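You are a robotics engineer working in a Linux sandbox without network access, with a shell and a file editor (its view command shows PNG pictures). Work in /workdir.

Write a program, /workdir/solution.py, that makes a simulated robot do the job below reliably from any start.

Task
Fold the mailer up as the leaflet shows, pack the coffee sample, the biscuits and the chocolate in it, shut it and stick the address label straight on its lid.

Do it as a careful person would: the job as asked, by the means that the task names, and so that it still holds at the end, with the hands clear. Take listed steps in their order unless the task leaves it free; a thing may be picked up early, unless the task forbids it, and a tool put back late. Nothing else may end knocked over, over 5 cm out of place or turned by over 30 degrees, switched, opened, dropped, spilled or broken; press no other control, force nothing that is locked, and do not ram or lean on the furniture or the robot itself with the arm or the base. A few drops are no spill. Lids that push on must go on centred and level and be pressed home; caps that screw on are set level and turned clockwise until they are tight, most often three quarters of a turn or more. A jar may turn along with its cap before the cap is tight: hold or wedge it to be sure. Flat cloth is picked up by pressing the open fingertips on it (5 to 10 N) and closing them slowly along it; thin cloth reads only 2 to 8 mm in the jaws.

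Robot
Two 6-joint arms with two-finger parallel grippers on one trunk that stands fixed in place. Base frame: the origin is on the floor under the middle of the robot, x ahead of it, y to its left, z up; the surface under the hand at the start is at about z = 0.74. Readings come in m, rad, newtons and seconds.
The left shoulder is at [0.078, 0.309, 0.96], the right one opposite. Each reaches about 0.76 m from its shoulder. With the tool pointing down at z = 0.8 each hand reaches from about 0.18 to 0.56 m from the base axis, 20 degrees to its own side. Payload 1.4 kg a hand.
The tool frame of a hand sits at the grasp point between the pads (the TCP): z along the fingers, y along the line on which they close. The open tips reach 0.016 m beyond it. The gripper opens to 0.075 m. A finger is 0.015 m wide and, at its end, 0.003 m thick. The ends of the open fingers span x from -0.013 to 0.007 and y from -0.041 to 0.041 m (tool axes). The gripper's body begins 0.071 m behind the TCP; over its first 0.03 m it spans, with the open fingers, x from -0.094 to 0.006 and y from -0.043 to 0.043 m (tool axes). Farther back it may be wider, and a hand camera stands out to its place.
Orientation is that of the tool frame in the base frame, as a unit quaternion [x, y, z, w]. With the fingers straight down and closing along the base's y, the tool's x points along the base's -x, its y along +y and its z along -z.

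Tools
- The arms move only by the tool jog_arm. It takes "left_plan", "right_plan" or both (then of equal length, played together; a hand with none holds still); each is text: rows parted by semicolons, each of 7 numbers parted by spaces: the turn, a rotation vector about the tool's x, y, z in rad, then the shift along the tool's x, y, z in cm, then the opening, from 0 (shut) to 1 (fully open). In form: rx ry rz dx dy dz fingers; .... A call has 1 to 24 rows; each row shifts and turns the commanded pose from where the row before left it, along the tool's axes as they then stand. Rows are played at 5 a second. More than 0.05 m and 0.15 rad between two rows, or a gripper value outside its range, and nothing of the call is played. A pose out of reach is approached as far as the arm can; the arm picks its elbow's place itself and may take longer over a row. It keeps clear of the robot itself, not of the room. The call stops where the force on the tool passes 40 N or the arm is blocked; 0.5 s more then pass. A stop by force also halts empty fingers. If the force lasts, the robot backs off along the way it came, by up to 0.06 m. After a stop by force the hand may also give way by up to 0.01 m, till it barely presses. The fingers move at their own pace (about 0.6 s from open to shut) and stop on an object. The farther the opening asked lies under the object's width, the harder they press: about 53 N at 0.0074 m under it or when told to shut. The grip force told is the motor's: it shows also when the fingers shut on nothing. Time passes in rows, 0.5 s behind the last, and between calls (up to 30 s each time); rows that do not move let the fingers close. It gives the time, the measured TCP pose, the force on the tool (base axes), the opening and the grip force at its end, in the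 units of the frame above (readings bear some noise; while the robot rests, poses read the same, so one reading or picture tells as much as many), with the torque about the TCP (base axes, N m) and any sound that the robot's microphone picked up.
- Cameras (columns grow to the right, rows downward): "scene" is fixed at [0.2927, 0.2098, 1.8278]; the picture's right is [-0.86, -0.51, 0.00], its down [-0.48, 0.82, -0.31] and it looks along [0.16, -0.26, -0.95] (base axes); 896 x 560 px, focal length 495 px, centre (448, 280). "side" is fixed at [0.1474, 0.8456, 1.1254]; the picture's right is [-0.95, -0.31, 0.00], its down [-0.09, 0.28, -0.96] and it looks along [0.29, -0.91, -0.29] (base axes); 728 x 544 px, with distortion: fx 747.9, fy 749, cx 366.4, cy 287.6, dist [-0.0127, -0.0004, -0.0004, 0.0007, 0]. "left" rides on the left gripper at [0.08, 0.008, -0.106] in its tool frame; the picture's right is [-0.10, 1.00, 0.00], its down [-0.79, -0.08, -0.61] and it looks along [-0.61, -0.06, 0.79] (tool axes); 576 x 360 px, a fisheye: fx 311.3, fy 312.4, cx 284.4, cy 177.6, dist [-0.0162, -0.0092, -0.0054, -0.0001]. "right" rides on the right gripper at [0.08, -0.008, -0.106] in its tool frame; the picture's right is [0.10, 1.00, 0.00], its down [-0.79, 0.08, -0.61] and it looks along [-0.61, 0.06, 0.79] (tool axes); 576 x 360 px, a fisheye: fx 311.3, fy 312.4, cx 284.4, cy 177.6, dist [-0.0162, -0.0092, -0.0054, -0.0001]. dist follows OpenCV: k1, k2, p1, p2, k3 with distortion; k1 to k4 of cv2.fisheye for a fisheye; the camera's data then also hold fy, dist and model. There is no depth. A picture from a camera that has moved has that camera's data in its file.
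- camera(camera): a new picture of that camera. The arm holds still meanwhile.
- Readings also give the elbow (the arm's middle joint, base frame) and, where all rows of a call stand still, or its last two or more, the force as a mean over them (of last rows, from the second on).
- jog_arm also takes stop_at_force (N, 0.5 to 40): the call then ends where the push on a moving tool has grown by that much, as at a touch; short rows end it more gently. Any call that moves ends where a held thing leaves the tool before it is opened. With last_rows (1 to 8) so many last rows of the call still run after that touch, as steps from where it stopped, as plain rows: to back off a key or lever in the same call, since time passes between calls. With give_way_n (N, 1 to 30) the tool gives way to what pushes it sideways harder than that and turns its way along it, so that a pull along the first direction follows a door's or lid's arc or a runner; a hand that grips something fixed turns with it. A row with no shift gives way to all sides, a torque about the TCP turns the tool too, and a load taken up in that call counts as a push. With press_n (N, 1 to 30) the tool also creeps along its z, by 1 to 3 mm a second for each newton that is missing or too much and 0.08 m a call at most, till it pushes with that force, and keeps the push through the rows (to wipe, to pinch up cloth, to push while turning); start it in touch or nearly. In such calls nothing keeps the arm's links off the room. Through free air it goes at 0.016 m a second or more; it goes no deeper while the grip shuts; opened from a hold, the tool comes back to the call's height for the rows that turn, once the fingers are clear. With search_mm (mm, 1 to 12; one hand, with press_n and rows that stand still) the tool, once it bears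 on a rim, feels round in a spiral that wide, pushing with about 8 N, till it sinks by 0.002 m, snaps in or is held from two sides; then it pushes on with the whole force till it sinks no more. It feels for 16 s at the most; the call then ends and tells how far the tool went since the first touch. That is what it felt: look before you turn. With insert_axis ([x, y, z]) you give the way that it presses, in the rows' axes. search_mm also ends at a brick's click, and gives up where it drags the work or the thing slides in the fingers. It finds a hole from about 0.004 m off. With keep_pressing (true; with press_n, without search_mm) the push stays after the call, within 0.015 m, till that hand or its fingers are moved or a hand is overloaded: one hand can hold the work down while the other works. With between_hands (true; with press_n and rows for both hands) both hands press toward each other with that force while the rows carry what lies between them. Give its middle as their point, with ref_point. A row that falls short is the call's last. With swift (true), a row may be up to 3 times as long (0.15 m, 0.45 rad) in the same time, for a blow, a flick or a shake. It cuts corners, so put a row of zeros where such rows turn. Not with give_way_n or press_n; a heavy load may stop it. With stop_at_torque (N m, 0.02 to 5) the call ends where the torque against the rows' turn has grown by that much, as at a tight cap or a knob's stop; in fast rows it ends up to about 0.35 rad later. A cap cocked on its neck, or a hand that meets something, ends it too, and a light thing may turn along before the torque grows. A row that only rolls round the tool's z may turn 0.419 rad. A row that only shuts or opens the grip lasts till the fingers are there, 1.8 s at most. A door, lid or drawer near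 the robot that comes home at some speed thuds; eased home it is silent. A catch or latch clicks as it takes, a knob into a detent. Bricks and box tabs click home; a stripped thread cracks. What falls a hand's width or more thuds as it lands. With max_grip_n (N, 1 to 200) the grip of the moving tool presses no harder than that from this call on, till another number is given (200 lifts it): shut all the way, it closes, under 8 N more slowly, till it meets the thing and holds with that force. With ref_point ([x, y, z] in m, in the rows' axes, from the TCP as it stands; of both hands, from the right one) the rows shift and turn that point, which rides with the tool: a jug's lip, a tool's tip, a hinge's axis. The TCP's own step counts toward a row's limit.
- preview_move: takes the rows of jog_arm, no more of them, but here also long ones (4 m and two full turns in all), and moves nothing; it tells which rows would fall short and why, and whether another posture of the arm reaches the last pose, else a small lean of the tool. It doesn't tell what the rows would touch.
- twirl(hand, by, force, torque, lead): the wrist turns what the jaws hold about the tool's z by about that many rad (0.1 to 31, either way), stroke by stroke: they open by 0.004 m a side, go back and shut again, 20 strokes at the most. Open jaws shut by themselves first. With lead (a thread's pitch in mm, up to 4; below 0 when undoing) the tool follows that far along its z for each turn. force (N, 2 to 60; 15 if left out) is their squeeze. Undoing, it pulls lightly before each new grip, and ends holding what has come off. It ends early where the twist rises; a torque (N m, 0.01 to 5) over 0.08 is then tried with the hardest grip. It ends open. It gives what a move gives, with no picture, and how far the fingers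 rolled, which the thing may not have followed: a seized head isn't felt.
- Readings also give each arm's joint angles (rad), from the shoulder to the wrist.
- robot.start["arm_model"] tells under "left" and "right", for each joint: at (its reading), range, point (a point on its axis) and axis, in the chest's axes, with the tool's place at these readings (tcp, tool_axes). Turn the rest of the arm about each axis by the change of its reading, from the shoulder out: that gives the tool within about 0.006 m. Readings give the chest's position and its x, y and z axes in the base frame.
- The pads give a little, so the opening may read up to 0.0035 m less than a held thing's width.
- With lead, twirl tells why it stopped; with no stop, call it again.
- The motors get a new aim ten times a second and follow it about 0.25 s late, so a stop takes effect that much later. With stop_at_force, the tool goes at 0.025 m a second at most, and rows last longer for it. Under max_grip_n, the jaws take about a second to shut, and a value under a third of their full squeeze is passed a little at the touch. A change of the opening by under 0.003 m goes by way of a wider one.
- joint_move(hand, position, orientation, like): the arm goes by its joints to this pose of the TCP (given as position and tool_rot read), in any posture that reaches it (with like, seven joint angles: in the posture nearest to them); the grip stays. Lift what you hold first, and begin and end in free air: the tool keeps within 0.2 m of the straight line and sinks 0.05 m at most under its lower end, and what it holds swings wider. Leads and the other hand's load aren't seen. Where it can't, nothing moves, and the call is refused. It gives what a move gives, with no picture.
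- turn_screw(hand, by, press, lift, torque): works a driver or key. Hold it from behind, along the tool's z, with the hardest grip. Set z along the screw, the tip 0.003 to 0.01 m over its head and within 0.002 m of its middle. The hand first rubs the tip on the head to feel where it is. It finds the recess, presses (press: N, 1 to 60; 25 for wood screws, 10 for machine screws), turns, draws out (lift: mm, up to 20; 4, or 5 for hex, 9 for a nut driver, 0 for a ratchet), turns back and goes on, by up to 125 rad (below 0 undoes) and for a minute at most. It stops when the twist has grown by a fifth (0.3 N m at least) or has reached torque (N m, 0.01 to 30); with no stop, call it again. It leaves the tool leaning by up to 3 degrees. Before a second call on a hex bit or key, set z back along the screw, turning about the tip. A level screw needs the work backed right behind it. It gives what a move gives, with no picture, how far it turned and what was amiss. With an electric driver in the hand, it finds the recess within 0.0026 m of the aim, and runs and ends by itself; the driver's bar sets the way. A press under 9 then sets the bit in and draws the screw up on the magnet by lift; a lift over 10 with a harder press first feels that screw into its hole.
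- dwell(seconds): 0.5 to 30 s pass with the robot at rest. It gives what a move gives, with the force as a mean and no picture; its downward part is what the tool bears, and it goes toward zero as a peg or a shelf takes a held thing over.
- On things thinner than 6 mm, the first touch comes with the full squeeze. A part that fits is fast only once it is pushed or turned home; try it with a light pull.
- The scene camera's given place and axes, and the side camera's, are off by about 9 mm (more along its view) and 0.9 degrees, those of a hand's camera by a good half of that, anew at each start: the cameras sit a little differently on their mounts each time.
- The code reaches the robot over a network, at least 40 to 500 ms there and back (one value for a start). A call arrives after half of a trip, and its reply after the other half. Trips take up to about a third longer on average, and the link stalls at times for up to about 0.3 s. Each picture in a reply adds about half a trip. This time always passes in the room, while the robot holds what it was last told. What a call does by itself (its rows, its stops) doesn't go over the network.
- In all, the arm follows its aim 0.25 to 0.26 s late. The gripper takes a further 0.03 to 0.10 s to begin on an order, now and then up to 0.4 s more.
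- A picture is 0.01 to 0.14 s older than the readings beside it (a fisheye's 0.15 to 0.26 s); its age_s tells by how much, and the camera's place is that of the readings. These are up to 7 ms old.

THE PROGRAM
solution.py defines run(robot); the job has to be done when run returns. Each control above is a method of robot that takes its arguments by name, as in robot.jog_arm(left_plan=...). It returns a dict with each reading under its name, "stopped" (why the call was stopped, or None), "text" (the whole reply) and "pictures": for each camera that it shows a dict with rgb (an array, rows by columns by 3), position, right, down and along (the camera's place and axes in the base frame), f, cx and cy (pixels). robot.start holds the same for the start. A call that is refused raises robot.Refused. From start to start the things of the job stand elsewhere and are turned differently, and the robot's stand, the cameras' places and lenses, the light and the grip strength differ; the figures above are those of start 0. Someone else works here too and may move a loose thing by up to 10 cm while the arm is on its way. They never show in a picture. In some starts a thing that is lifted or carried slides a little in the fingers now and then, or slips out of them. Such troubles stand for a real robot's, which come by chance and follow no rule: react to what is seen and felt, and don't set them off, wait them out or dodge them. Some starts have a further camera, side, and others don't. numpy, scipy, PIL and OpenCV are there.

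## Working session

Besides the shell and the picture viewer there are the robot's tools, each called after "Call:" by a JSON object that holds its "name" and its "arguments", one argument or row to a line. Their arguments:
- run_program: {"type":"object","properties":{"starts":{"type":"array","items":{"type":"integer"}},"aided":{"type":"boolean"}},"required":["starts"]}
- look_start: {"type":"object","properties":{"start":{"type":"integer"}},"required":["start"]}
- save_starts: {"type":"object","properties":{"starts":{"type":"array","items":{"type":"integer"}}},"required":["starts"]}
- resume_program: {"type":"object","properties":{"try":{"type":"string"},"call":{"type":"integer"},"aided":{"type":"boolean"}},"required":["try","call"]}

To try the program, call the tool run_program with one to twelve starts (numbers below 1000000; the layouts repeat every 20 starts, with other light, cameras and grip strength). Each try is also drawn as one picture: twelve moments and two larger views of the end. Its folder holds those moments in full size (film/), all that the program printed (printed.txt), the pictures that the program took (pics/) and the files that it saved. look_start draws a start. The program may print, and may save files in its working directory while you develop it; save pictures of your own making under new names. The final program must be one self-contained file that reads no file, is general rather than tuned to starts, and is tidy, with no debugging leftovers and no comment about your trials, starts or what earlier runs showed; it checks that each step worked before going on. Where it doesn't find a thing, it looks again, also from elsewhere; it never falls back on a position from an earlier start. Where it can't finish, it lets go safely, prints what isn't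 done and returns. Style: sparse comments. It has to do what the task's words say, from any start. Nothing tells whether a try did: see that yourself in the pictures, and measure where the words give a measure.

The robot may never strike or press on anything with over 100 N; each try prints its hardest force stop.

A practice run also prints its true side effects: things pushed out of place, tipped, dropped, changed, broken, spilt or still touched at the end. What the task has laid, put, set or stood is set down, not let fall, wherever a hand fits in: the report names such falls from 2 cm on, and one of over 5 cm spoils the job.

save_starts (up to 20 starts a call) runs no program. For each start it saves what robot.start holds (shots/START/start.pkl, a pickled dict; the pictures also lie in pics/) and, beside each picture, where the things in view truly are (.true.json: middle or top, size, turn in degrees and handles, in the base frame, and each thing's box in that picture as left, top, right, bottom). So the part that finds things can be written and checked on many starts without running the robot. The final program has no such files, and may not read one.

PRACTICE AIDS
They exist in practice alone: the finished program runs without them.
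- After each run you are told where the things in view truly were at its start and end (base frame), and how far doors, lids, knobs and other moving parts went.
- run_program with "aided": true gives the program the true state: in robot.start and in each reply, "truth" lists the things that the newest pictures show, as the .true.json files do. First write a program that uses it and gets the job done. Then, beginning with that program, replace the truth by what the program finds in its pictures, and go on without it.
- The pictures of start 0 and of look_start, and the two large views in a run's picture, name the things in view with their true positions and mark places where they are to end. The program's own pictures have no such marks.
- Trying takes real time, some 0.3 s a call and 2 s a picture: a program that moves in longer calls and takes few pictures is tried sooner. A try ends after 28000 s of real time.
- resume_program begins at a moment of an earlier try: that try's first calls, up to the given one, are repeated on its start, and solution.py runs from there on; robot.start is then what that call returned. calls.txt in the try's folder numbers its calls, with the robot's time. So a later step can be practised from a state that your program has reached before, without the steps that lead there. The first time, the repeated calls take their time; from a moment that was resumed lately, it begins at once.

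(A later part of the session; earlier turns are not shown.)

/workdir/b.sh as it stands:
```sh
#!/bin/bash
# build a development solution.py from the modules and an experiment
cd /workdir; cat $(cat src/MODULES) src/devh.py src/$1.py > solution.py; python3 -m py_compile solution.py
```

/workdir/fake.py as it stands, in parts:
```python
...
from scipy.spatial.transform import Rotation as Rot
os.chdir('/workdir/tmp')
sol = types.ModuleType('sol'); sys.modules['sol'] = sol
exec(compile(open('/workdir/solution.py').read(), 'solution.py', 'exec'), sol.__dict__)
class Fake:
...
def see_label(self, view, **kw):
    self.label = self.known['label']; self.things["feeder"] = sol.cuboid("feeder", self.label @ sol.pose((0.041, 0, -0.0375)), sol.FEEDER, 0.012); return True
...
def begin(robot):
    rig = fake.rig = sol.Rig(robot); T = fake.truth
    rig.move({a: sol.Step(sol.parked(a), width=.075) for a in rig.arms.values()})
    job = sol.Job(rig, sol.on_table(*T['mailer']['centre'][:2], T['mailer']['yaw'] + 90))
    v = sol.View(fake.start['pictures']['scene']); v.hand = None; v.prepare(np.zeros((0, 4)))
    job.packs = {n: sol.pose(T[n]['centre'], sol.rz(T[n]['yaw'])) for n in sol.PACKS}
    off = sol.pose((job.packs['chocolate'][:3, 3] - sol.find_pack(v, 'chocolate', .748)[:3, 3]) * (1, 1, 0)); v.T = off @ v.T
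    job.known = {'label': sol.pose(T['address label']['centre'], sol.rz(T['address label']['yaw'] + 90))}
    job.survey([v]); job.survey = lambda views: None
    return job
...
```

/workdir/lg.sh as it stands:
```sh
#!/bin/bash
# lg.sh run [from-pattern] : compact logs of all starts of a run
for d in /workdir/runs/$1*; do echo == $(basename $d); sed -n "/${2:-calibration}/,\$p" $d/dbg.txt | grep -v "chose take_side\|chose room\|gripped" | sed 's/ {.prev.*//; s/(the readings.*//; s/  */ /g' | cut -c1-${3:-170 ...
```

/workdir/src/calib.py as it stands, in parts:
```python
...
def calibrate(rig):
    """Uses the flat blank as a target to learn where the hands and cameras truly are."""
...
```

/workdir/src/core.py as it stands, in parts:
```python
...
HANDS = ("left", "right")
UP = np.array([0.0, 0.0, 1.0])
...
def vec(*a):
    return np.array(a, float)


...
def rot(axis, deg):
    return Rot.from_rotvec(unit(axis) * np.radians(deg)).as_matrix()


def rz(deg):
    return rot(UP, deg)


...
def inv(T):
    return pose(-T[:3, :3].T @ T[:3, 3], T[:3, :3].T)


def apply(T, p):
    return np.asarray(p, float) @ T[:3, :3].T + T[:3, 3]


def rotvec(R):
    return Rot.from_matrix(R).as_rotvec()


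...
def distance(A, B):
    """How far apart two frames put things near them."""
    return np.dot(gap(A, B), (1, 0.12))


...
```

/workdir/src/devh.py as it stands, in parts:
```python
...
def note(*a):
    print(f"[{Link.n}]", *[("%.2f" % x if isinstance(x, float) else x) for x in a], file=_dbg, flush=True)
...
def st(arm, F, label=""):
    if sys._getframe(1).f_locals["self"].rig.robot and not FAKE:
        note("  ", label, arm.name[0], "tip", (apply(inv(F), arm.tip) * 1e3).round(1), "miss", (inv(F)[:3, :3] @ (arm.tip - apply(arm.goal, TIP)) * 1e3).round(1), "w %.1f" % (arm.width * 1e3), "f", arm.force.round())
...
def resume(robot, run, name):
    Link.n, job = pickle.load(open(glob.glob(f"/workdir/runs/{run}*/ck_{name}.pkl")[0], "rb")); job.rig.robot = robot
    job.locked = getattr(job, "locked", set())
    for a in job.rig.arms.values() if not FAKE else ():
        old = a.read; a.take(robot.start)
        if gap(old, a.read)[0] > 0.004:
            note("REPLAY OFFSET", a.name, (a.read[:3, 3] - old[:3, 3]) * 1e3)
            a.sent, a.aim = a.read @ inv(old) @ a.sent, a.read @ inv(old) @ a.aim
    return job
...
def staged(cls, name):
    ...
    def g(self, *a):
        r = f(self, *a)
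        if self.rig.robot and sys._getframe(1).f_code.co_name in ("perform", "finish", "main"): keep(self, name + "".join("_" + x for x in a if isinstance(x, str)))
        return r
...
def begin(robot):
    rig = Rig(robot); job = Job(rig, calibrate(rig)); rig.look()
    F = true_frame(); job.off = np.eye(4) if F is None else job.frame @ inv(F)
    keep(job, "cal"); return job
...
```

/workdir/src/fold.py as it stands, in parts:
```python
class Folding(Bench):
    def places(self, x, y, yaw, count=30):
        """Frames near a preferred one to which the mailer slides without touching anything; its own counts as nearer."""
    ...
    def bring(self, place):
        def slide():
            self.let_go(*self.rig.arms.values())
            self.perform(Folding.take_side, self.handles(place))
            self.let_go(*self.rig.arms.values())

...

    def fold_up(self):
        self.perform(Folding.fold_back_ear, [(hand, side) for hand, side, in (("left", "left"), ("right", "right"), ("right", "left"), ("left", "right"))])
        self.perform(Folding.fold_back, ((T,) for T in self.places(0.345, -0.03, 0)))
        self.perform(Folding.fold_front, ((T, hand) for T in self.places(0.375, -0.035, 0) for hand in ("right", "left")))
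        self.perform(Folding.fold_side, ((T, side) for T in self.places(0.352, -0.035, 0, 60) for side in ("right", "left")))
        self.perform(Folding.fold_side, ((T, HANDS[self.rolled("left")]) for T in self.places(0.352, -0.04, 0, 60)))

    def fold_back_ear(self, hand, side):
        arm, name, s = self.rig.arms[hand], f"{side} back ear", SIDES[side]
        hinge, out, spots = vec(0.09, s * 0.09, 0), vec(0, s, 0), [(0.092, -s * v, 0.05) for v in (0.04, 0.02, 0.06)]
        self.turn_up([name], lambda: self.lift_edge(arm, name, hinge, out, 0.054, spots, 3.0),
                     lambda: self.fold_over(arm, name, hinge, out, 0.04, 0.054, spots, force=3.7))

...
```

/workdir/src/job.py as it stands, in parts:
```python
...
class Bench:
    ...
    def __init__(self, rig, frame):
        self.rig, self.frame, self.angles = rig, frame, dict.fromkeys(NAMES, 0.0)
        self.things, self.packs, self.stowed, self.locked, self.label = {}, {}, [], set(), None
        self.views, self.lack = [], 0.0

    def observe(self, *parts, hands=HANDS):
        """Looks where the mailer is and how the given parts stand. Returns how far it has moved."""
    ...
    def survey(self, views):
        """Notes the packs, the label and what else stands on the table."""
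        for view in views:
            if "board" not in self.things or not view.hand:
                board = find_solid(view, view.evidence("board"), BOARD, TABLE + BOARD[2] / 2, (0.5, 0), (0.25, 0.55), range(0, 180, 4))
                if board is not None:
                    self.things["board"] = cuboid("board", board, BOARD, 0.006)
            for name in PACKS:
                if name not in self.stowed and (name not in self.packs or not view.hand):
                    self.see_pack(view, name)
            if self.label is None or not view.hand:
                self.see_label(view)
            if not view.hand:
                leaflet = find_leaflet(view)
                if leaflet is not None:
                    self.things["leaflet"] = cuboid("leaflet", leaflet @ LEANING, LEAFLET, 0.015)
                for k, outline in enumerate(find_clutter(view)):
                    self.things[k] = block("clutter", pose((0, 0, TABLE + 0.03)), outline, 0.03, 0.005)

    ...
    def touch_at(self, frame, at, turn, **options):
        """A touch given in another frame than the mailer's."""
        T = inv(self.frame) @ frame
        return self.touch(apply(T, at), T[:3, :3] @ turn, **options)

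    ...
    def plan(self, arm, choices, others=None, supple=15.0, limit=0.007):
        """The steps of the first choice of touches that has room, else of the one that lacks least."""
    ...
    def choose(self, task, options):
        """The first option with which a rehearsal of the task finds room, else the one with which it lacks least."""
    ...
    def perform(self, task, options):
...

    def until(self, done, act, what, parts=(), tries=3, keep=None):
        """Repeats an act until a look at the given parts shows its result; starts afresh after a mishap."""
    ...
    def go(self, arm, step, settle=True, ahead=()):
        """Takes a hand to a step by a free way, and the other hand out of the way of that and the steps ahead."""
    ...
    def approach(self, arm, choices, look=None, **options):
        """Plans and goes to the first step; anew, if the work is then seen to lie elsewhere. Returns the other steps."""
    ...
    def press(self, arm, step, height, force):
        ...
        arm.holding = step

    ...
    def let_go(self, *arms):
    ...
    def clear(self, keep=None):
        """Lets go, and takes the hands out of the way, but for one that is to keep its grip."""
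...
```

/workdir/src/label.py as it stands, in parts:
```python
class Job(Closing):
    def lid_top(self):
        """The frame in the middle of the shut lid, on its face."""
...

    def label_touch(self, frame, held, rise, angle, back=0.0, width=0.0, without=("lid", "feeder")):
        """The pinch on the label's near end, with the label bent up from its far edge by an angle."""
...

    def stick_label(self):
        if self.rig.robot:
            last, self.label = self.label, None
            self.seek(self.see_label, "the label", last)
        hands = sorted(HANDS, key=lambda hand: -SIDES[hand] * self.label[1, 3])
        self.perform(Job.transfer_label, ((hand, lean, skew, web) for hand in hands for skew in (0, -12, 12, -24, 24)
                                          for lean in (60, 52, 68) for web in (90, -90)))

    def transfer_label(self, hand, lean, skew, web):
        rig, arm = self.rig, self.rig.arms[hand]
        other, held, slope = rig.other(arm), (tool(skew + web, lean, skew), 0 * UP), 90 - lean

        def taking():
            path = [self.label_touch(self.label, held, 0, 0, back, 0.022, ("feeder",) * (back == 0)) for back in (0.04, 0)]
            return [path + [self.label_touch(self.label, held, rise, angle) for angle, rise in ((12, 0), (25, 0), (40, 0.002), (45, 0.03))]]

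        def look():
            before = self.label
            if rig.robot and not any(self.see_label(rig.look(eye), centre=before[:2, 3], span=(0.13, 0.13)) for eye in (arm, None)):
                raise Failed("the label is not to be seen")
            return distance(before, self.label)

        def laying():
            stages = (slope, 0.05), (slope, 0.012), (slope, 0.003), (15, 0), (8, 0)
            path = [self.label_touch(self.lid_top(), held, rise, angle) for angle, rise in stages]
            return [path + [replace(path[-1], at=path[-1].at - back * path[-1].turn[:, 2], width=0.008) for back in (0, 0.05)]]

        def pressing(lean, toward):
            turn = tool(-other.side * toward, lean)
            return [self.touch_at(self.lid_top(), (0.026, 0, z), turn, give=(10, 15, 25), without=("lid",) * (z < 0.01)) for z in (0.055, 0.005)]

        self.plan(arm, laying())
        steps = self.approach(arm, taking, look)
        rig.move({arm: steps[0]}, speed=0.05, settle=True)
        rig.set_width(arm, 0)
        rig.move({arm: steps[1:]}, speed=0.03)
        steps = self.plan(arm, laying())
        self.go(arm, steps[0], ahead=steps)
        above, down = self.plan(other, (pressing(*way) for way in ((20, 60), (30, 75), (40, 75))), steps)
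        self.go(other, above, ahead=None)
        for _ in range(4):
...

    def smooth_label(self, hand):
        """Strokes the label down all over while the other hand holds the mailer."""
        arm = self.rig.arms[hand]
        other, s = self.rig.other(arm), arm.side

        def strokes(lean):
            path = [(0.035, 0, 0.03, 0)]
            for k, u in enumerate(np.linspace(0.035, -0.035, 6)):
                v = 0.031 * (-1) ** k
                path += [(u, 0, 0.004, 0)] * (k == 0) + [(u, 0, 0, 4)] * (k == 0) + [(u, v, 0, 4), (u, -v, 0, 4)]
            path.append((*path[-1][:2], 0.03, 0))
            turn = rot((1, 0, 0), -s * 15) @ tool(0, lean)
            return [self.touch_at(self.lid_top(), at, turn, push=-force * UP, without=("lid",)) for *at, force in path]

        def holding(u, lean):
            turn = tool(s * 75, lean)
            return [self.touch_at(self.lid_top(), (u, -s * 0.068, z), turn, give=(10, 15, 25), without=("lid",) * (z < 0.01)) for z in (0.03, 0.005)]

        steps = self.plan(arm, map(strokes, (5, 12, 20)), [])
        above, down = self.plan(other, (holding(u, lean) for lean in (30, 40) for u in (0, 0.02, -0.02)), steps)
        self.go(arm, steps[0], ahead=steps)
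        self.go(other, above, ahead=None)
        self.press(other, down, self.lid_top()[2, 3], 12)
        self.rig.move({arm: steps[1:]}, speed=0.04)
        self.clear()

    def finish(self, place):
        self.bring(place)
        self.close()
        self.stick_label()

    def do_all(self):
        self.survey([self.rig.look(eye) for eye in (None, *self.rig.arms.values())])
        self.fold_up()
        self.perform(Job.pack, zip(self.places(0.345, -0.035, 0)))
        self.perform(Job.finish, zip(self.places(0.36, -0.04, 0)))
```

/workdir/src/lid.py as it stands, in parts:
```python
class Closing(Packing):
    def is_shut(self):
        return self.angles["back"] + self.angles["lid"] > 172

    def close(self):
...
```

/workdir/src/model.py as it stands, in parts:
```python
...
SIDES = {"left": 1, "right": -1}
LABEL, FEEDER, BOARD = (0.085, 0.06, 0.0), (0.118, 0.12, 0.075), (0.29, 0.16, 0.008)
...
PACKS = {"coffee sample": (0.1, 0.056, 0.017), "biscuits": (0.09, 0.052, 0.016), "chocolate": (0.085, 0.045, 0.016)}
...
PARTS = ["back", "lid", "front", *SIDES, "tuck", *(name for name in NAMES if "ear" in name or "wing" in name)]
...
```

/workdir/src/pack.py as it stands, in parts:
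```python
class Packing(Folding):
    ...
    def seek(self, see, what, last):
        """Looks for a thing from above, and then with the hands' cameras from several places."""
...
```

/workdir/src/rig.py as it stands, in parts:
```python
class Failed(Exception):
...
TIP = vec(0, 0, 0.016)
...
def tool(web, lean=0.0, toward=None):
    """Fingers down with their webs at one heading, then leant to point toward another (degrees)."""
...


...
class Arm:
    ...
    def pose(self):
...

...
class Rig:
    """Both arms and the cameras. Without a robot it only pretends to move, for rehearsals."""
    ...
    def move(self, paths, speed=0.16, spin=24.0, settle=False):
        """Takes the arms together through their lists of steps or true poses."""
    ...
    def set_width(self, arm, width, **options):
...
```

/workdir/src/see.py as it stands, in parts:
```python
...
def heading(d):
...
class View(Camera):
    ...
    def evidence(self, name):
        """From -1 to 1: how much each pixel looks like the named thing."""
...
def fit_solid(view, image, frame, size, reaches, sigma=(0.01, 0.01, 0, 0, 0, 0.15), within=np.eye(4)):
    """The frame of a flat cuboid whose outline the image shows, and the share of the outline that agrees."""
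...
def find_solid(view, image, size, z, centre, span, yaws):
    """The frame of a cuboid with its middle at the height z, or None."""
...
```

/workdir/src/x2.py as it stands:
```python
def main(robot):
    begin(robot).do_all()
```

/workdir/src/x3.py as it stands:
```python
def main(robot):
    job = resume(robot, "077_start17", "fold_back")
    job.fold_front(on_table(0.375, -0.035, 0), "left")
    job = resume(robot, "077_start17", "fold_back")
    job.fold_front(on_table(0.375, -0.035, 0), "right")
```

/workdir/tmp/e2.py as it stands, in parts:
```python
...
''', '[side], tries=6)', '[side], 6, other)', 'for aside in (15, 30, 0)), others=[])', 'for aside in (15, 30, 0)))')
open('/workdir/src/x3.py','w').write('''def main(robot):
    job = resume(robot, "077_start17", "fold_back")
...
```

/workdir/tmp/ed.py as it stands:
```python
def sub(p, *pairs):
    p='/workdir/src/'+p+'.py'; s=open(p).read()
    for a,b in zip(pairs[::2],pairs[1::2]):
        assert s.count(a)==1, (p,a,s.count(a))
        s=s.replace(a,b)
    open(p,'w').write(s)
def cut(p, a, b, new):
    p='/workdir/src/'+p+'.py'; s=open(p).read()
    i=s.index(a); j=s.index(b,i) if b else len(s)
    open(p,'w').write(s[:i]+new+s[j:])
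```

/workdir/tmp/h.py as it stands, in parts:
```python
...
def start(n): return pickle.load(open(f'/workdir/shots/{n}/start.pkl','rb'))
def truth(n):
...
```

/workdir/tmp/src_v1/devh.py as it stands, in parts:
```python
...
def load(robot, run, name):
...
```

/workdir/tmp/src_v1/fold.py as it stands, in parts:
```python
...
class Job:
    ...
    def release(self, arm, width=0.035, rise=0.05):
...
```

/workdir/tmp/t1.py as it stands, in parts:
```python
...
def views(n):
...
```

```bash
cd /workdir; cat > tmp/e4.py <<'EOF'
import sys; sys.path.insert(0,'/workdir/tmp')
from ed import sub, cut
cut('label', '    def stick_label(self):', '    def smooth_label(', '''    def stick_label(self):
        def fetch():
            if self.rig.robot:
                self.seek(self.see_label, "the label", self.label)
            hands = sorted(HANDS, key=lambda hand: -SIDES[hand] * self.label[1, 3])
            ways = ((hand, lean, skew, web) for hand in hands for skew in (0, -12, 12, -24, 24) for lean in (52, 60, 45) for web in (90, -90))
            self.peel_label(*self.choose(lambda job, *way: (job.peel_label(*way), job.lay_label()), ways))

        def transfer():
            if self.pinched is None:
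                fetch()
            self.lay_label()

        self.until(lambda: self.labelled, transfer, "the label is not on the lid", tries=5)
        self.perform(Job.smooth_label, zip(HANDS))
        self.observe()
        if self.rig.robot:
            self.check_label()

    def laying(self, held, slope):
        stages = (slope, 0.05), (slope, 0.012), (slope, 0.003), (15, 0), (8, 0)
        path = [self.label_touch(self.lid_top(), held, rise, angle) for angle, rise in stages]
        return [path + [replace(path[-1], at=path[-1].at - back * path[-1].turn[:, 2], width=0.008) for back in (0, 0.05)]]

    def peel_label(self, hand, lean, skew, web):
        rig, arm, held = self.rig, self.rig.arms[hand], (tool(skew + web, lean, skew), 0 * UP)

        def taking():
            path = [self.label_touch(self.label, held, 0, 0, back, 0.022, ("feeder",) * (back == 0)) for back in (0.04, 0)]
            return [path + [self.label_touch(self.label, held, rise, angle) for angle, rise in ((12, 0), (25, 0), (40, 0.002), (45, 0.03))]]

        def look():
            before = self.label
            if rig.robot and not any(self.see_label(rig.look(eye), centre=before[:2, 3], span=(0.13, 0.13)) for eye in (arm, None)):
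                raise Failed("the label is not to be seen")
            return distance(before, self.label)

        self.plan(arm, self.laying(held, 90 - lean))
        steps = self.approach(arm, taking, look)
        rig.move({arm: steps[0]}, speed=0.05, settle=True)
        st(arm, self.label, "label")
        rig.set_width(arm, 0)
        self.pinched = arm, held, 90 - lean
        rig.move({arm: steps[1:]}, speed=0.03)

    def lay_label(self):
        """Lines the label up over the lid by sight and lays it on, far end first; the other hand pins it for the release."""
        rig, (arm, held, slope) = self.rig, self.pinched
        other = rig.other(arm)

        def pinning():
            for lean, toward in ((20, 60), (30, 75), (40, 75)):
                turn = tool(-other.side * toward, lean)
                yield [self.touch_at(self.lid_top(), (0.026, 0, z), turn, give=(10, 15, 25), without=("lid",) * (z < 0.01)) for z in (0.065, 0.005)]

        steps = self.plan(arm, self.laying(held, slope))
        arm.load = np.array([(*held[0].T @ rot((0, 1, 0), slope) @ vec(x, y, 0) + TIP, 0.008) for x in (0.03, 0.065) for y in (-0.025, 0.025)])
        try:
            self.go(arm, steps[0], ahead=steps)
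        finally:
            arm.load = arm.load[:0]
        self.go(other, self.plan(other, pinning(), steps)[0], ahead=None)
        self.observe()
        for _ in range(4):
            rig.move({arm: self.plan(arm, self.laying(held, slope))[1]}, speed=0.04, settle=True)
            self.observe(hands=[other.name])
            aim = self.lid_top() @ pose((LABEL[0] / 2, 0, 0.012), rot((0, 1, 0), slope)) @ pose((-LABEL[0] / 2, 0, 0))
            seen = self.see_held_label(aim) if rig.robot else aim
            if seen is None:
                if self.see_label(self.views[0]):
                    self.pinched = None
                    raise Failed("the label stayed on its feeder")
                break
            note("   label miss", (inv(aim) @ seen)[:3, 3] * 1e3, np.degrees(rotvec((inv(aim) @ seen)[:3, :3]))) if rig.robot else None
            better = inv(self.lid_top()) @ aim @ inv(seen) @ arm.goal
            nominal = apply(inv(self.lid_top()), self.label_touch(self.lid_top(), (held[0], 0 * UP), 0.012, slope).at)
            held = better[:3, :3], apply(better, TIP) - nominal
            if distance(seen, aim) < 0.003:
                break
        steps = self.plan(arm, self.laying(held, slope), limit=0.012)
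        above, down = self.plan(other, pinning(), steps, limit=0.012)
        rig.move({arm: steps[1:5], other: above}, speed=0.02, settle=True)
        self.labelled = True
        self.press(other, down, self.lid_top()[2, 3], 5)
        rig.move({arm: steps[5:]}, speed=0.025)
        self.let_go(other)

    def see_held_label(self, guess):
        """The label's frame while it hangs in the fingers over the lid; its tilts are taken as planned."""
        view = self.views[1]
        frame, share = fit_solid(view, view.evidence("pale"), guess, LABEL, (30, 20, 12, 6, 4), (0.008, 0.008, 0.003, 0.03, 0.06, 0.15))
        note("   held label", share)
        if share > 0.5:
            seen = inv(self.lid_top()) @ frame
            far, pitch = apply(seen, (LABEL[0] / 2, 0, 0)), (inv(self.lid_top()) @ guess)[:3, :3]
            return self.lid_top() @ pose((*far[:2], 0.012), rz(heading(seen[:3, 1]) - 90) @ pitch) @ pose((-LABEL[0] / 2, 0, 0))

    def check_label(self):
        view, top = self.views[0], self.lid_top()
        frame = find_solid(view, view.evidence("pale"), LABEL, top[2, 3], top[:2, 3], (0.04, 0.05), heading(top[:3, 0]) + np.arange(-30, 31, 5))
        note("   label on lid", None if frame is None else ((inv(top) @ frame)[:2, 3] * 1e3, heading((inv(top) @ frame)[:3, 0])))
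        if frame is None or abs(heading((inv(top) @ frame)[:3, 0])) > 5:
            print("The label could not be seen to lie straight on the lid.")

''')
cut('label', '    def finish(self, place):', None, '''    def finish(self, place):
        if not self.is_shut():
            self.bring(place)
            self.close()
        self.stick_label()

    def attempt(self, task, options):
        """Performs a stage of the job; after a failure once more, from a fresh look at everything."""
        try:
            self.survey([self.rig.look()])
            self.perform(task, options())
        except Failed as e:
            note("STAGE FAILED", e)
            self.clear()
            self.observe(*PARTS)
            self.survey(self.views)
            self.perform(task, options())

    def fold_up(self):
        self.attempt(Job.fold_back_ear, lambda: ((hand, side) for hand, side in (HANDS[:1] * 2, HANDS[1:] * 2, HANDS[::-1], HANDS)))
        self.attempt(Job.fold_back, lambda: zip(self.places(0.345, -0.03, 0)))
        self.attempt(Job.fold_front, lambda: itertools.product(self.places(0.375, -0.035, 0), HANDS[::-1]))
        while len(self.locked) < 2:
            self.attempt(Job.fold_side, lambda: ((T, side) for T in self.places(0.36, -0.035, 0, 60) for side in HANDS if side not in self.locked))

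    def fill(self):
        self.attempt(Job.pack, lambda: zip(self.places(0.345, -0.035, 0)))

    def shut_and_label(self):
        self.attempt(Job.finish, lambda: zip(self.places(0.36, -0.04, 0, 1 if self.is_shut() else 30)))

    def left_to_do(self):
        todo = ["fold the mailer up"] * (len(self.locked) < 2) + [f"pack the {name}" for name in PACKS if name not in self.stowed]
        return todo + ["shut the lid"] * (not self.is_shut()) + ["stick the label on"] * (not self.labelled)


def run(robot):
    rig = Rig(robot)
    try:
        job = Job(rig, calibrate(rig))
    except Failed as e:
        print(f"Nothing is done: {e}.")
        return
    try:
        job.survey([rig.look(eye) for eye in (None, *rig.arms.values())])
        job.fold_up()
        job.fill()
        job.shut_and_label()
    except Failed as e:
        print(f"Stopped, since {e}. Not done: {', '.join(job.left_to_do()) or 'the last touches'}.")
        try:
            job.clear()
        except Failed:
            print("The hands could not be taken clear.")
''')
cut('fold', '    def fold_up(self):', '    def fold_back_ear(', '')
sub('job', '''        self.things, self.packs, self.stowed, self.locked, self.label = {}, {}, [], set(), None
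''', '''        self.things, self.packs, self.stowed, self.locked = {}, {}, [], set()
        self.label, self.pinched, self.labelled = None, None, False
''')
sub('job', '''            if self.label is None or not view.hand:
''', '''            if self.pinched is None and (self.label is None or not view.hand):
''')
sub('lid', 'return self.angles["back"] + self.angles["lid"] > 172', 'return self.angles["back"] + self.angles["lid"] > 172 and self.angles["tuck"] > 68')
sub('devh', '''    job.locked = getattr(job, "locked", set())
''', '''    for k, v in dict(locked=set(), pinched=None, labelled=False).items(): job.__dict__.setdefault(k, v)
''')
sub('devh', '("perform", "finish", "main")', '("perform", "finish", "main", "fill")')
open('/workdir/src/x2.py','w').write('''def main(robot):
    job = begin(robot); job.survey([job.rig.look(eye) for eye in (None, *job.rig.arms.values())])
    job.fold_up(); job.fill(); job.shut_and_label()
''')
open('/workdir/src/x3.py','w').write('''def main(robot):
    if robot.start["time_s"] < 450 and not FAKE:
        job = resume(robot, "077_start17", "fold_back")
        job.attempt(Job.fold_front, lambda: itertools.product(job.places(0.375, -0.035, 0), HANDS[::-1]))
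    else:
        job = resume(robot, "077_start1", "fold_front_left")
    while len(job.locked) < 2:
        job.attempt(Job.fold_side, lambda: ((T, side) for T in job.places(0.36, -0.035, 0, 60) for side in HANDS if side not in job.locked))
    if robot.start["time_s"] > 450 or FAKE:
        job.fill(); job.shut_and_label()
''')
EOF
python3 tmp/e4.py; sed -i 's/glob.glob(f"\/workdir\/runs\/{run}\*\/ck_{name}.pkl")\[0\]/f"\/workdir\/runs\/{run}\/ck_{name}.pkl"/' src/devh.py; grep -n "def resume" -A2 src/devh.py; sed -i 's/^sol.Job.see_held_label.*/&\nsol.Job.check_label = lambda self: None\n_survey = sol.Bench.survey\nsol.Bench.survey = lambda self, views: _survey(self, [v for v in views if v])/; s/; job.survey = lambda views: None//' fake.py; ./b.sh x3; OMP_NUM_THREADS=1 timeout 560 python3 fake.py 1 2>&1 | cut -c1-170 | grep -v "chose take_side\|chose room"
```

```text
46:def resume(robot, run, name):
47-    Link.n, job = pickle.load(open(f"/workdir/runs/{run}/ck_{name}.pkl", "rb")); job.rig.robot = robot
48-    for k, v in dict(locked=set(), pinched=None, labelled=False).items(): job.__dict__.setdefault(k, v)
=== start 1
 chose fold_side 0 (0.374 -0.033 -1) left lack 0.8
 chose fold_side 10 (0.360 -0.035 18) right lack 2.0
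 chose pack 0 (0.345 -0.035 0) lack 0.6
 chose stow 0 coffee sample left False lack 0.6
 chose stow 0 coffee sample left False lack 0.6
 chose stow 0 biscuits left False lack 0.0
 chose stow 0 biscuits left False lack 0.0
 chose stow 0 chocolate left False lack 0.0
 chose stow 0 chocolate left False lack 0.0
 chose finish 0 (0.345 -0.035 0) lack 2.6
 chose bend_tuck 0 left lack 0.0
 chose shut_lid 0 left lack 0.0
 chose square_up 0 left lack 0.0
 chose <lambda> 6 right 52 -12 90 lack 3.8
  plan approach peel_label right lack 2.6 reach choice 0
   label miss [-0.  0.  0.] [0. 0. 0.]
 chose smooth_label 0 left lack 0.0
robot time 407 s, 171 calls, 106 pics, cpu 192 s
```

```bash
cd /workdir; sed -i 's/places(0.36, -0.035, 0, 60)/places(0.365 + 0.025 * len(self.locked), -0.035, 0, 60)/' src/label.py; sed -i 's/places(0.36, -0.035, 0, 60)/places(0.365 + 0.025 * len(job.locked), -0.035, 0, 60)/' src/x3.py; ./b.sh x2; cp solution.py tmp/sol_x2.py; sed -i "s#open('/workdir/solution.py')#open(os.environ.get('SOL', '/workdir/solution.py'))#" fake.py; (SOL=/workdir/tmp/sol_x2.py V=1 OMP_NUM_THREADS=1 nice -n 19 python3 fake.py 18 6 > tmp/f18.txt 2>&1 &) ; ./b.sh x3
```

```text
(no output)
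```

Call:
{"name": "resume_program", "arguments": {
  "try": "077_start1",
  "call": 423,
  "aided": true
}}

```text
start 1: the program ran to its end; ended at 1046 s after 385 calls; force stops 0; side effects: none; picture: runs/078_start1/film.png
truly, at the start (base frame, m): mailer middle [0.3, -0.044, 0.741], turned -78.0 degrees; coffee sample middle [0.289, 0.321, 0.756], turned -79.0 degrees; mailer inside top [0.304, -0.043, 0.743], turned -78.0 degrees; biscuits middle [0.384, 0.33, 0.756], turned -88.0 degrees; chocolate middle [0.474, 0.348, 0.756], turned -80.0 degrees; address label middle [0.402, -0.361, 0.815], turned -103.0 degrees; mailer front wall middle [0.208, -0.064, 0.741], turned to 0.0 degrees (shut 90.0, open 0.0); mailer right front ear middle [0.234, -0.178, 0.741], turned to -0.0 degrees (shut 90.0, open 0.0); mailer right outer wall middle [0.328, -0.17, 0.741], turned to -0.0 degrees (shut 90.0, open 0.0); mailer back wall middle [0.393, -0.024, 0.741], turned to -0.0 degrees (shut 90.0, open 0.0); mailer right wall top middle [0.336, -0.208, 0.741], turned to 0.0 degrees (shut 90.0, open 0.0); mailer left front ear middle [0.184, 0.05, 0.741], turned to -0.0 degrees (shut 90.0, open 0.0); mailer left outer wall middle [0.273, 0.082, 0.741], turned to -0.0 degrees (shut 90.0, open 0.0); mailer right back ear middle [0.416, -0.138, 0.741], turned to 0.0 degrees (shut 90.0, open 0.0); mailer right inner wall middle [0.344, -0.246, 0.741], turned to 0.0 degrees (shut 90.0, open 0.0); mailer left back ear middle [0.366, 0.089, 0.741], turned to 0.0 degrees (shut 90.0, open 0.0)
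truly, at the end (base frame, m): mailer middle [0.376, -0.025, 0.741], turned -96.0 degrees; coffee sample middle [0.289, 0.321, 0.756], turned -79.0 degrees; mailer inside top [0.38, -0.025, 0.743], turned -96.0 degrees; biscuits middle [0.384, 0.33, 0.756], turned -88.0 degrees; chocolate middle [0.474, 0.348, 0.756], turned -80.0 degrees; address label middle [0.402, -0.361, 0.815], turned -103.0 degrees; label feeder middle [0.442, -0.369, 0.777], turned -103.0 degrees; gift goods board middle [0.384, 0.333, 0.744], turned -83.0 degrees; mailer right inner wall middle [0.354, -0.229, 0.742], turned to -0.0 degrees (shut 90.0, open 0.0); green t-shirt middle [0.452, 0.583, 0.784]; mailer right wall top middle [0.358, -0.191, 0.742], turned to 0.0 degrees (shut 90.0, open 0.0); mailer left inner wall middle [0.394, 0.133, 0.795], turned to 0.6 degrees (shut 90.0, open 0.0); mailer right outer wall middle [0.362, -0.153, 0.742], turned to 0.0 degrees (shut 90.0, open 0.0); mailer right front ear middle [0.271, -0.13, 0.742], turned to 0.7 degrees (shut 90.0, open 0.0); mailer left wall top middle [0.394, 0.137, 0.757], turned to 86.7 degrees (shut 90.0, open 0.0); mailer right back ear middle [0.431, -0.124, 0.784], turned to 83.3 degrees (shut 90.0, open 0.0)
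truly, parts that move: mailer front wall turns from 90 (shut) to 0 (open) degrees: 0 at the start, 0 to 0.5 on the way, 0.3 at the end; mailer right front ear turns from 90 (shut) to 0 (open) degrees: -0 at the start, -0 to 11.3 on the way, 0.7 at the end; mailer right outer wall turns from 90 (shut) to 0 (open) degrees: -0 at the start, -0 to 12 on the way, 0 at the end; mailer back wall turns from 90 (shut) to 0 (open) degrees: -0 at the start, -0.5 to 92.3 on the way, 43.8 at the end; mailer right wall top turns from 90 (shut) to 0 (open) degrees: 0 at the start, 0 to 0 on the way, 0 at the end; mailer left front ear turns from 90 (shut) to 0 (open) degrees: -0 at the start, -0 to 0.6 on the way, 0.3 at the end; mailer left outer wall turns from 90 (shut) to 0 (open) degrees: -0 at the start, -2.7 to 90.4 on the way, 9.8 at the end; mailer right back ear turns from 90 (shut) to 0 (open) degrees: 0 at the start, 0 to 172 on the way, 83.3 at the end
CRASH
```

Call:
{"name": "resume_program", "arguments": {
  "try": "077_start17",
  "call": 247,
  "aided": true
}}

```text
start 17: the program ran to its end; ended at 624 s after 192 calls; force stops 0; side effects: none; picture: runs/079_start17/film.png
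truly, at the start (base frame, m): mailer middle [0.341, -0.033, 0.741], turned -101.0 degrees; coffee sample middle [0.593, 0.288, 0.756], turned 88.0 degrees; mailer inside top [0.345, -0.034, 0.743], turned -101.0 degrees; biscuits middle [0.499, 0.302, 0.756], turned 79.0 degrees; chocolate middle [0.407, 0.305, 0.756], turned 87.0 degrees; address label middle [0.436, -0.362, 0.815], turned -101.0 degrees; mailer right outer wall middle [0.317, -0.16, 0.741], turned to -0.0 degrees (shut 90.0, open 0.0); mailer right wall top middle [0.309, -0.198, 0.741], turned to 0.0 degrees (shut 90.0, open 0.0); mailer right front ear middle [0.228, -0.13, 0.741], turned to -0.0 degrees (shut 90.0, open 0.0); mailer right back ear middle [0.41, -0.165, 0.741], turned to 0.0 degrees (shut 90.0, open 0.0); mailer front wall middle [0.249, -0.015, 0.741], turned to 0.0 degrees (shut 90.0, open 0.0); mailer back wall middle [0.434, -0.051, 0.741], turned to -0.0 degrees (shut 90.0, open 0.0); mailer right inner wall middle [0.302, -0.235, 0.741], turned to 0.0 degrees (shut 90.0, open 0.0); mailer right lid wing middle [0.504, -0.176, 0.741], turned to 0.0 degrees (shut 90.0, open 0.0); mailer left outer wall middle [0.366, 0.093, 0.741], turned to -0.0 degrees (shut 90.0, open 0.0); mailer lid middle [0.525, -0.069, 0.741], turned to -0.0 degrees (shut 90.0, open 0.0)
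truly, at the end (base frame, m): mailer middle [0.39, -0.031, 0.742], turned -90.0 degrees; coffee sample middle [0.593, 0.288, 0.756], turned 88.0 degrees; mailer inside top [0.394, -0.031, 0.743], turned -90.0 degrees; biscuits middle [0.499, 0.302, 0.756], turned 79.0 degrees; chocolate middle [0.407, 0.305, 0.756], turned 87.0 degrees; address label middle [0.436, -0.362, 0.815], turned -101.0 degrees; label feeder middle [0.476, -0.37, 0.777], turned -101.0 degrees; mailer right inner wall middle [0.389, -0.238, 0.742], turned to -0.0 degrees (shut 90.0, open 0.0); mailer right wall top middle [0.389, -0.199, 0.742], turned to 0.0 degrees (shut 90.0, open 0.0); gift goods board middle [0.499, 0.298, 0.744], turned 84.0 degrees; green t-shirt middle [0.503, 0.583, 0.784]; mailer left inner wall middle [0.39, 0.175, 0.742], turned to -0.0 degrees (shut 90.0, open 0.0); mailer right front ear middle [0.356, -0.122, 0.776], turned to 87.6 degrees (shut 90.0, open 0.0); mailer right outer wall middle [0.389, -0.16, 0.742], turned to 0.0 degrees (shut 90.0, open 0.0); mailer left wall top middle [0.39, 0.136, 0.742], turned to -0.0 degrees (shut 90.0, open 0.0); mailer right back ear middle [0.459, -0.122, 0.783], turned to 89.7 degrees (shut 90.0, open 0.0)
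truly, parts that move: mailer right outer wall turns from 90 (shut) to 0 (open) degrees: -0 at the start, -0 to 0.3 on the way, 0 at the end; mailer right wall top turns from 90 (shut) to 0 (open) degrees: 0 at the start, 0 to 0 on the way, 0 at the end; mailer right front ear turns from 90 (shut) to 0 (open) degrees: -0 at the start, -78.4 to 159.8 on the way, 87.6 at the end; mailer right back ear turns from 90 (shut) to 0 (open) degrees: 0 at the start, 0 to 172 on the way, 89.7 at the end; mailer front wall turns from 90 (shut) to 0 (open) degrees: 0 at the start, 0 to 161.5 on the way, 88.6 at the end; mailer back wall turns from 90 (shut) to 0 (open) degrees: -0 at the start, -0.3 to 92.3 on the way, 38.6 at the end; mailer right inner wall turns from 90 (shut) to 0 (open) degrees: 0 at the start, 0 to 0 on the way, -0 at the end; mailer right lid wing turns from 90 (shut) to 0 (open) degrees: 0 at the start, 0 to 0.2 on the way, 0.1 at the end
CRASH
```

```bash
cd /workdir; ls -la --time-style=full-iso runs/078_start1/dbg.txt runs/079_start17/dbg.txt; ./lg.sh 078 "." 200 | head -30;  ./lg.sh 079 "." 220; head -5 runs/078_start1/calls.txt
```

```text
-rw-r--r-- 1 agent agent 3859 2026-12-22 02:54:13.803129503 +0000 runs/078_start1/dbg.txt
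-rw-r--r-- 1 agent agent 1360 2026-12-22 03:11:10.763181883 +0000 runs/079_start17/dbg.txt
== 078_start1
[424] chose fold_side 0 (0.374 -0.033 -1) left lack 0.8
[435] see (0.372 -0.033 -0) err [ 0.7 -0.3] -0.6 422/680 Rfear=90/1 
[456] see (0.372 -0.033 -1) err [-0.2 -0.5] -0.2 443/757 back=91/91 Louter=2 Ltop=-1 Linner=-1 Rfear=90/0 front=86/0 
[459] see (0.372 -0.033 -1) err [-0.2 -0.4] -0.2 594/620 Rfear=88/0 WIDE
[459] see (0.372 -0.033 -1) err [-0.3 -0.4] -0.3 598/619 Rfear=-56/0 WIDE
[486] see (0.374 -0.031 -2) err [-0.2 1.2] -0.6 352/437 back=91/91 Louter=44 Ltop=46/39 Linner=36/2 Rfear=-56/1 
[500] seat 0 l tip [15.9 91.8 7.7] miss [ 0.9 0.6 -5.1] w 3.2 f [ 2. -2. 7.]
[508] seat 0 l tip [10.9 94.7 3.6] miss [-4.1 3.5 -9.1] w 3.1 f [ 1. -2. 13.]
[516] seat 0 l tip [11.3 99.6 12.5] miss [-3.6 8.4 -0.2] w 3.1 f [-4. 2. 25.]
[527] see (0.377 -0.031 -4) err [-3.6 -0.6] 0.5 204/349 Louter=36/13 Ltop=36/78 Linner=9/0 
[530] see (0.380 -0.030 -5) err [-0.5 0.2] -0.3 318/390 Louter=24/13 Ltop=44/78 Linner=20/0 WIDE
[530] see (0.379 -0.031 -5) err [-1.3 -0.3] -0.1 276/344 Louter=28/13 Ltop=42/78 Linner=17/0 WIDE
[534] see (0.380 -0.030 -5) err [0.1 0.1] -0.5 338/390 back=93/92 Louter=16/13 Ltop=53/78 Linner=22/0 
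[561] see (0.378 -0.031 -5) err [ 0. -0.2] -0.2 324/431 back=93/92 Louter=43 Ltop=34 Linner=5/1 Rfear=-56/1 
[572] seat 0 l tip [17.2 95.4 27.4] miss [ 2.3 4.2 14.7] w 2.3 f [-8. 2. 26.]
[580] seat 0 l tip [10.9 96.9 3.6] miss [-4.1 5.7 -9.2] w 3.1 f [ 1. -2. 13.]
[588] seat 0 l tip [11.6 99.6 11.8] miss [-3.4 8.4 -0.9] w 3.0 f [-4. 2. 25.]
[599] see (0.379 -0.029 -5) err [-1.2 0.9] -0.2 250/352 Louter=39/12 Ltop=34 Linner=7/0 
[603] see (0.379 -0.029 -5) err [-1.4 0.4] -0.1 242/351 back=93/92 Louter=35/12 Ltop=37 Linner=11/0 
[631] see (0.377 -0.030 -4) err [-0. 0.] 0.2 343/445 back=93/92 Louter=11 Ltop=0 Linner=0/1 Rfear=-56/1 
[634] see (0.377 -0.030 -4) err [0. 0.1] 0.3 343/446 Louter=12 Ltop=0 Linner=0/1 Rfear=-56/1 
[638] see (0.377 -0.030 -4) err [0. 0.1] 0.3 339/443 back=93/92 Louter=12 Ltop=0 Linner=0/1 Rfear=-56/1 
[665] see (0.377 -0.030 -4) err [-0. -0.2] 0.3 333/433 back=93/92 Louter=43 Ltop=34 Linner=5/1 Rfear=-56/1 
[680] seat 0 l tip [20.7 94.8 29.4] miss [ 5.7 3.6 16.6] w 2.5 f [-8. 4. 27.]
[688] seat 0 l tip [ 9.9 96.6 3.2] miss [-5.1 5.4 -9.6] w 3.3 f [ 0. -2. 15.]
[696] seat 0 l tip [11. 98.6 3.8] miss [-3.9 7.4 -8.9] w 2.7 f [ 1. -1. 16.]
[707] see (0.377 -0.028 -4) err [-1.9 -0.3] 0.3 217/267 Louter=90/10 Ltop=81 Linner=99/1 
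[711] see (0.379 -0.028 -5) err [-0.5 -0. ] -0.1 211/268 back=93/92 Louter=91/10 Ltop=79 Linner=99/1 
[725] seat 0 l tip [11.2 94.6 4.2] miss [-3.8 3.4 -8.5] w 3.2 f [ 1. -2. 12.]
== 079_start17
[248] chose fold_front 0 (0.375 -0.035 0) right lack 2.0
[260] see (0.341 -0.032 -1) err [-0.4 0.3] 0.5 420/478 
[292] see (0.374 -0.031 0) err [-0.8 0.9] 0.4 710/794 back=40/40 
[300] see (0.374 -0.031 0) err [-1. 0.7] 0.4 513/564 
[311] see (0.373 -0.029 -0) err [-10. 1.1] 0.0 586/707 floor=35 back=37/38 tilt 35
[342] see (0.375 -0.030 -0) err [-0.2 0. ] -0.1 825/950 front=39/37 floor=-1 Rfear=1/0 Lfear=1/0 
[361] see (0.375 -0.030 -0) err [-0.1 -0.1] -0.1 440/523 
[367] over r tip [-17.7 -50.1 22.8] miss [-10.5 -0.2 11.5] w 0.0 f [-7. -4. 28.]
[373] see (0.375 -0.030 -0) err [-1.1 -0.2] -0.0 495/574 front=94/93 floor=-1 Rfear=-41/-43 Lfear=-43/-43 
[391] see (0.375 -0.030 -0) err [-1.5 0.1] -0.1 544/681 Rfear=89/88 front=88/86 
[418] see (0.375 -0.030 -0) err [-1.1 -0.2] -0.0 570/705 
[430] see (0.375 -0.031 -0) err [-1.3 -0.5] 0.1 715/888 Lfear=88/88 front=90/89 
[438] CHECKPOINT fold_front_right t=624 real=934 pics=29 {'came': 51, 'prev': 111, 'jog_': 257, 'dwel': 10} cpu 73
[439] CRASH TypeError("can't multiply sequence by non-int of type 'numpy.bool'") ['attempt:2153', 'choose:1270', 'fold_side:1656', 'until:1294', 'act:1646', 'bring:1467']
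[439] END real=937 pics=30
1 0.3 s preview_move
2 3.1 s jog_arm
3 3.2 s camera
4 4.4 s preview_move
5 7.8 s jog_arm
```

```bash
cd /workdir; grep -n "[])] \* (\|[])] \* bool\|,) \* " $(cat src/MODULES) | cut -c1-170; grep -n "===\|chose\|FAILED\|robot time" tmp/f18.txt | grep -v "take_side\|room\b" | cut -c1-150 | awk '!s[$0]++' | tail -30
```

```text
src/see.py:78:            mask = np.zeros((2 * size + 1,) * 2, np.uint8)
src/see.py:83:            template = (2.0 * mask - cv2.dilate(mask, np.ones((2 * rim + 1,) * 2, np.uint8))).astype(np.float32)
src/see.py:99:    best = np.argmax(np.minimum(fall, cap) * (1 - 0.3 * (at / (reach + 1)) ** 2), 1)
src/see.py:152:    return cv2.getStructuringElement(cv2.MORPH_ELLIPSE, (2 * r + 1,) * 2)
src/track.py:16:    n = (ahead - px)[:, ::-1] * (1, -1) / (np.linalg.norm(ahead - px, axis=1, keepdims=True) + 1e-9)
src/track.py:62:        total += (np.clip(strength - 0.3, 0, 1) * (1 - 0.5 * (miss / reach) ** 2) - 0.55).sum()
src/rig.py:61:        load = (torque * vec(1.4, 1.0, 0.5, 1.0) * (np.arange(6)[:, None] <= vec(1, 2, 3, 5))).sum(1)
src/space.py:153:        error = errors[0] + share[:, None, None] * (errors[1] - errors[0])
src/job.py:58:            on_board = "board" in self.things and block_gaps([self.things["board"]], frame[:3, 3] * (1, 1, 0) + TABLE * UP)[0] < 0.005
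src/fold.py:64:        self.until(lambda: distance(self.frame, place) < 0.012, slide, "the mailer could not be moved", ["back"] * (self.angles["back"] > 10))
src/fold.py:198:            path = [self.touch(hinge + r * out + z * UP, turn(0), give=(15, 20, 30), without=(name,) * (r < edge))
src/lid.py:55:                                  angles={name: a}, without=(name,) * bool(force))
src/lid.py:85:                           without=(name, "lid", "tuck") * (off < 9)) for up, off, angle, force in stages]
src/lid.py:98:                return self.touch(at, turn, tip, width, push=force * unit(face - at), angles=angles, without=("tuck", "lid") * bool(force))
src/label.py:43:            path = [self.label_touch(self.label, held, 0, 0, back, 0.022, ("feeder",) * (back == 0)) for back in (0.04, 0)]
src/label.py:68:                yield [self.touch_at(self.lid_top(), (0.026, 0, z), turn, give=(10, 15, 25), without=("lid",) * (z < 0.01)) for z in (0.065, 0.005)]
src/label.py:128:                path += [(u, 0, 0.004, 0)] * (k == 0) + [(u, 0, 0, 4)] * (k == 0) + [(u, v, 0, 4), (u, -v, 0, 4)]
src/label.py:135:            return [self.touch_at(self.lid_top(), (u, -s * 0.068, z), turn, give=(10, 15, 25), without=("lid",) * (z < 0.01)) for z in (0.03, 0.005)]
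src/label.py:177:        todo = ["fold the mailer up"] * (len(self.locked) < 2) + [f"pack the {name}" for name in PACKS if name not in self.stowed]
src/label.py:178:        return todo + ["shut the lid"] * (not self.is_shut()) + ["stick the label on"] * (not self.labelled)
6285: chose fold_back 0 (0.345 -0.030 0) lack 0.0
6295: chose swing_back_wall 0 left lack 0.0
6334: chose fold_front 0 (0.375 -0.035 0) right lack 2.8
6348: chose fold_side 0 (0.375 -0.035 0) left lack 0.0
6358: chose fold_side 1 (0.390 -0.035 0) right lack 0.2
6374: chose stow 0 coffee sample left False lack 0.0
6384: chose stow 0 coffee sample left False lack 0.0
6404: chose stow 0 biscuits left False lack 1.1
6415: chose stow 0 biscuits left False lack 1.1
6440: chose stow 1 chocolate left True lack 1.1
6462: chose stow 2 chocolate left True lack 1.3
6470: chose pack 0 (0.345 -0.035 0) lack 1.1
6483: chose stow 0 coffee sample left False lack 0.0
6493: chose stow 0 coffee sample left False lack 0.0
6513: chose stow 0 biscuits left False lack 1.1
6524: chose stow 0 biscuits left False lack 1.1
6549: chose stow 1 chocolate left True lack 1.1
6571: chose stow 2 chocolate left True lack 1.3
6584: chose bend_tuck 0 left lack 0.0
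6588: chose shut_lid 0 left lack 0.0
6593: chose square_up 0 left lack 0.0
6668: chose <lambda> 25 right 52 24 -90 lack 5.0
6678: chose smooth_label 0 left lack 0.0
6681: chose finish 0 (0.345 -0.035 0) lack 0.0
6687: chose bend_tuck 0 left lack 0.0
6691: chose shut_lid 0 left lack 0.0
6696: chose square_up 0 left lack 0.0
6771: chose <lambda> 25 right 52 24 -90 lack 5.0
6782: chose smooth_label 0 left lack 0.0
6785:robot time 659 s, 279 calls, 174 pics, cpu 187 s
```

```bash
cd /workdir; grep -n "===\|FAILED" tmp/f18.txt | cut -c1-200; n=$(grep -n "=== start 6" tmp/f18.txt | cut -d: -f1); head -$n tmp/f18.txt | grep -n "option" | tail -42 | cut -c1-130 | head -16; sed -n '6696,6771p' tmp/f18.txt | cut -c1-110 | head -48; python3 - <<'EOF'
import sys; sys.path.insert(0,'tmp')
from h import *
for n in (18,6,7,11,3):
    T=truth(n)
    print(n, {k[:5]:(v['centre'][:2], v['yaw']) for k,v in T.items() if k in('coffee sample','biscuits','chocolate','address label','gift goods board')} if isinstance(T,dict) else T[:1])
EOF
```

```text
1:=== start 18
3180:STAGE FAILED the right hand has no room (reach)
6260:FAILED the right hand has no room (reach) ['fill', 'attempt', 'pack', 'stow', 'room', 'plan']
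6262:=== start 6
6139:   option 0 0 the right hand has no room (reach)
6141:   option 1 15 the right hand has no room (reach)
6143:   option 2 30 the right hand has no room (reach)
6144:   option 2 coffee sample right False the right hand has no room (reach)
6145:   option 28 (0.345 -0.085 0) the right hand has no room (reach)
6150:   option 0 0 the left hand has no room (reach)
6152:   option 1 15 the left hand has no room (reach)
6154:   option 2 30 the left hand has no room (reach)
6155:   option 0 coffee sample left False the left hand has no room (reach)
6157:   option 0 0 the left hand has no room (reach)
6159:   option 1 15 the left hand has no room (reach)
6161:   option 2 30 the left hand has no room (reach)
6162:   option 1 biscuits left False the left hand has no room (reach)
6165:   option 0 0 the left hand has no room (right top)
6175:   option 0 0 the left hand has no room (right top)
6185:   option 0 0 the left hand has no room (right top)
 chose square_up 0 left lack 0.0
  plan square_up perform right lack 0.0  choice 0
  plan square_up perform left lack 0.0  choice 0
  plan peel_label <lambda> right lack 0.0  choice 0
  plan approach peel_label right lack 58.4 reach choice 0
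   option 0 right 52 0 90 the right hand has no room (reach)
  plan peel_label <lambda> right lack 127.4 reach choice 0
   option 1 right 52 0 -90 the right hand has no room (reach)
  plan peel_label <lambda> right lack 9.8 beam choice 0
   option 2 right 60 0 90 the right hand has no room (beam)
  plan peel_label <lambda> right lack 130.9 reach choice 0
   option 3 right 60 0 -90 the right hand has no room (reach)
  plan peel_label <lambda> right lack 0.0  choice 0
  plan approach peel_label right lack 57.4 reach choice 0
   option 4 right 45 0 90 the right hand has no room (reach)
  plan peel_label <lambda> right lack 121.2 reach choice 0
   option 5 right 45 0 -90 the right hand has no room (reach)
  plan peel_label <lambda> right lack 0.0  choice 0
  plan approach peel_label right lack 24.2 reach choice 0
   option 6 right 52 -12 90 the right hand has no room (reach)
  plan peel_label <lambda> right lack 214.2 reach choice 0
   option 7 right 52 -12 -90 the right hand has no room (reach)
  plan peel_label <lambda> right lack 4.2 beam choice 0
  plan approach peel_label right lack 39.6 reach choice 0
   option 8 right 60 -12 90 the right hand has no room (reach)
  plan peel_label <lambda> right lack 223.5 reach choice 0
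   option 9 right 60 -12 -90 the right hand has no room (reach)
  plan peel_label <lambda> right lack 0.0  choice 0
  plan approach peel_label right lack 4.3 reach choice 0
  plan lay_label <lambda> right lack 0.0  choice 0
  plan lay_label <lambda> left lack 0.0  choice 1
  plan lay_label <lambda> right lack 0.0  choice 0
  plan lay_label <lambda> right lack 0.0  choice 0
  plan lay_label <lambda> left lack 0.0  choice 1
  plan peel_label <lambda> right lack 197.0 reach choice 0
   option 11 right 45 -12 -90 the right hand has no room (reach)
  plan peel_label <lambda> right lack 0.0  choice 0
  plan approach peel_label right lack 141.6 reach choice 0
   option 12 right 52 12 90 the right hand has no room (reach)
  plan peel_label <lambda> right lack 47.2 reach choice 0
   option 13 right 52 12 -90 the right hand has no room (reach)
  plan peel_label <lambda> right lack 20.7 beam choice 0
   option 14 right 60 12 90 the right hand has no room (beam)
  plan peel_label <lambda> right lack 40.0 reach choice 0
   option 15 right 60 12 -90 the right hand has no room (reach)
  plan peel_label <lambda> right lack 0.0  choice 0
  plan approach peel_label right lack 132.3 reach choice 0
   option 16 right 45 12 90 the right hand has no room (reach)
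18 {'coffe': ([0.736, 0.199], 79.0), 'biscu': ([0.645, 0.228], 70.0), 'choco': ([0.554, 0.245], 78.0), 'addre': ([0.475, -0.491], -107.0)}
6 {'coffe': ([0.523, 0.312], -99.0), 'biscu': ([0.615, 0.287], -108.0), 'choco': ([0.707, 0.274], -100.0), 'addre': ([0.381, -0.434], -83.0)}
7 {'coffe': ([0.489, 0.388], -88.0), 'biscu': ([0.584, 0.381], -97.0), 'choco': ([0.676, 0.386], -89.0), 'addre': ([0.384, -0.337], -62.0)}
11 {'coffe': ([0.522, 0.394], -93.0), 'biscu': ([0.615, 0.378], -102.0), 'choco': ([0.708, 0.374], -94.0), 'addre': ([0.42, -0.34], -62.0)}
3 {'coffe': ([0.573, 0.361], 107.0), 'biscu': ([0.48, 0.343], 98.0), 'choco': ([0.392, 0.315], 106.0), 'addre': ([0.471, -0.403], -60.0)}
```

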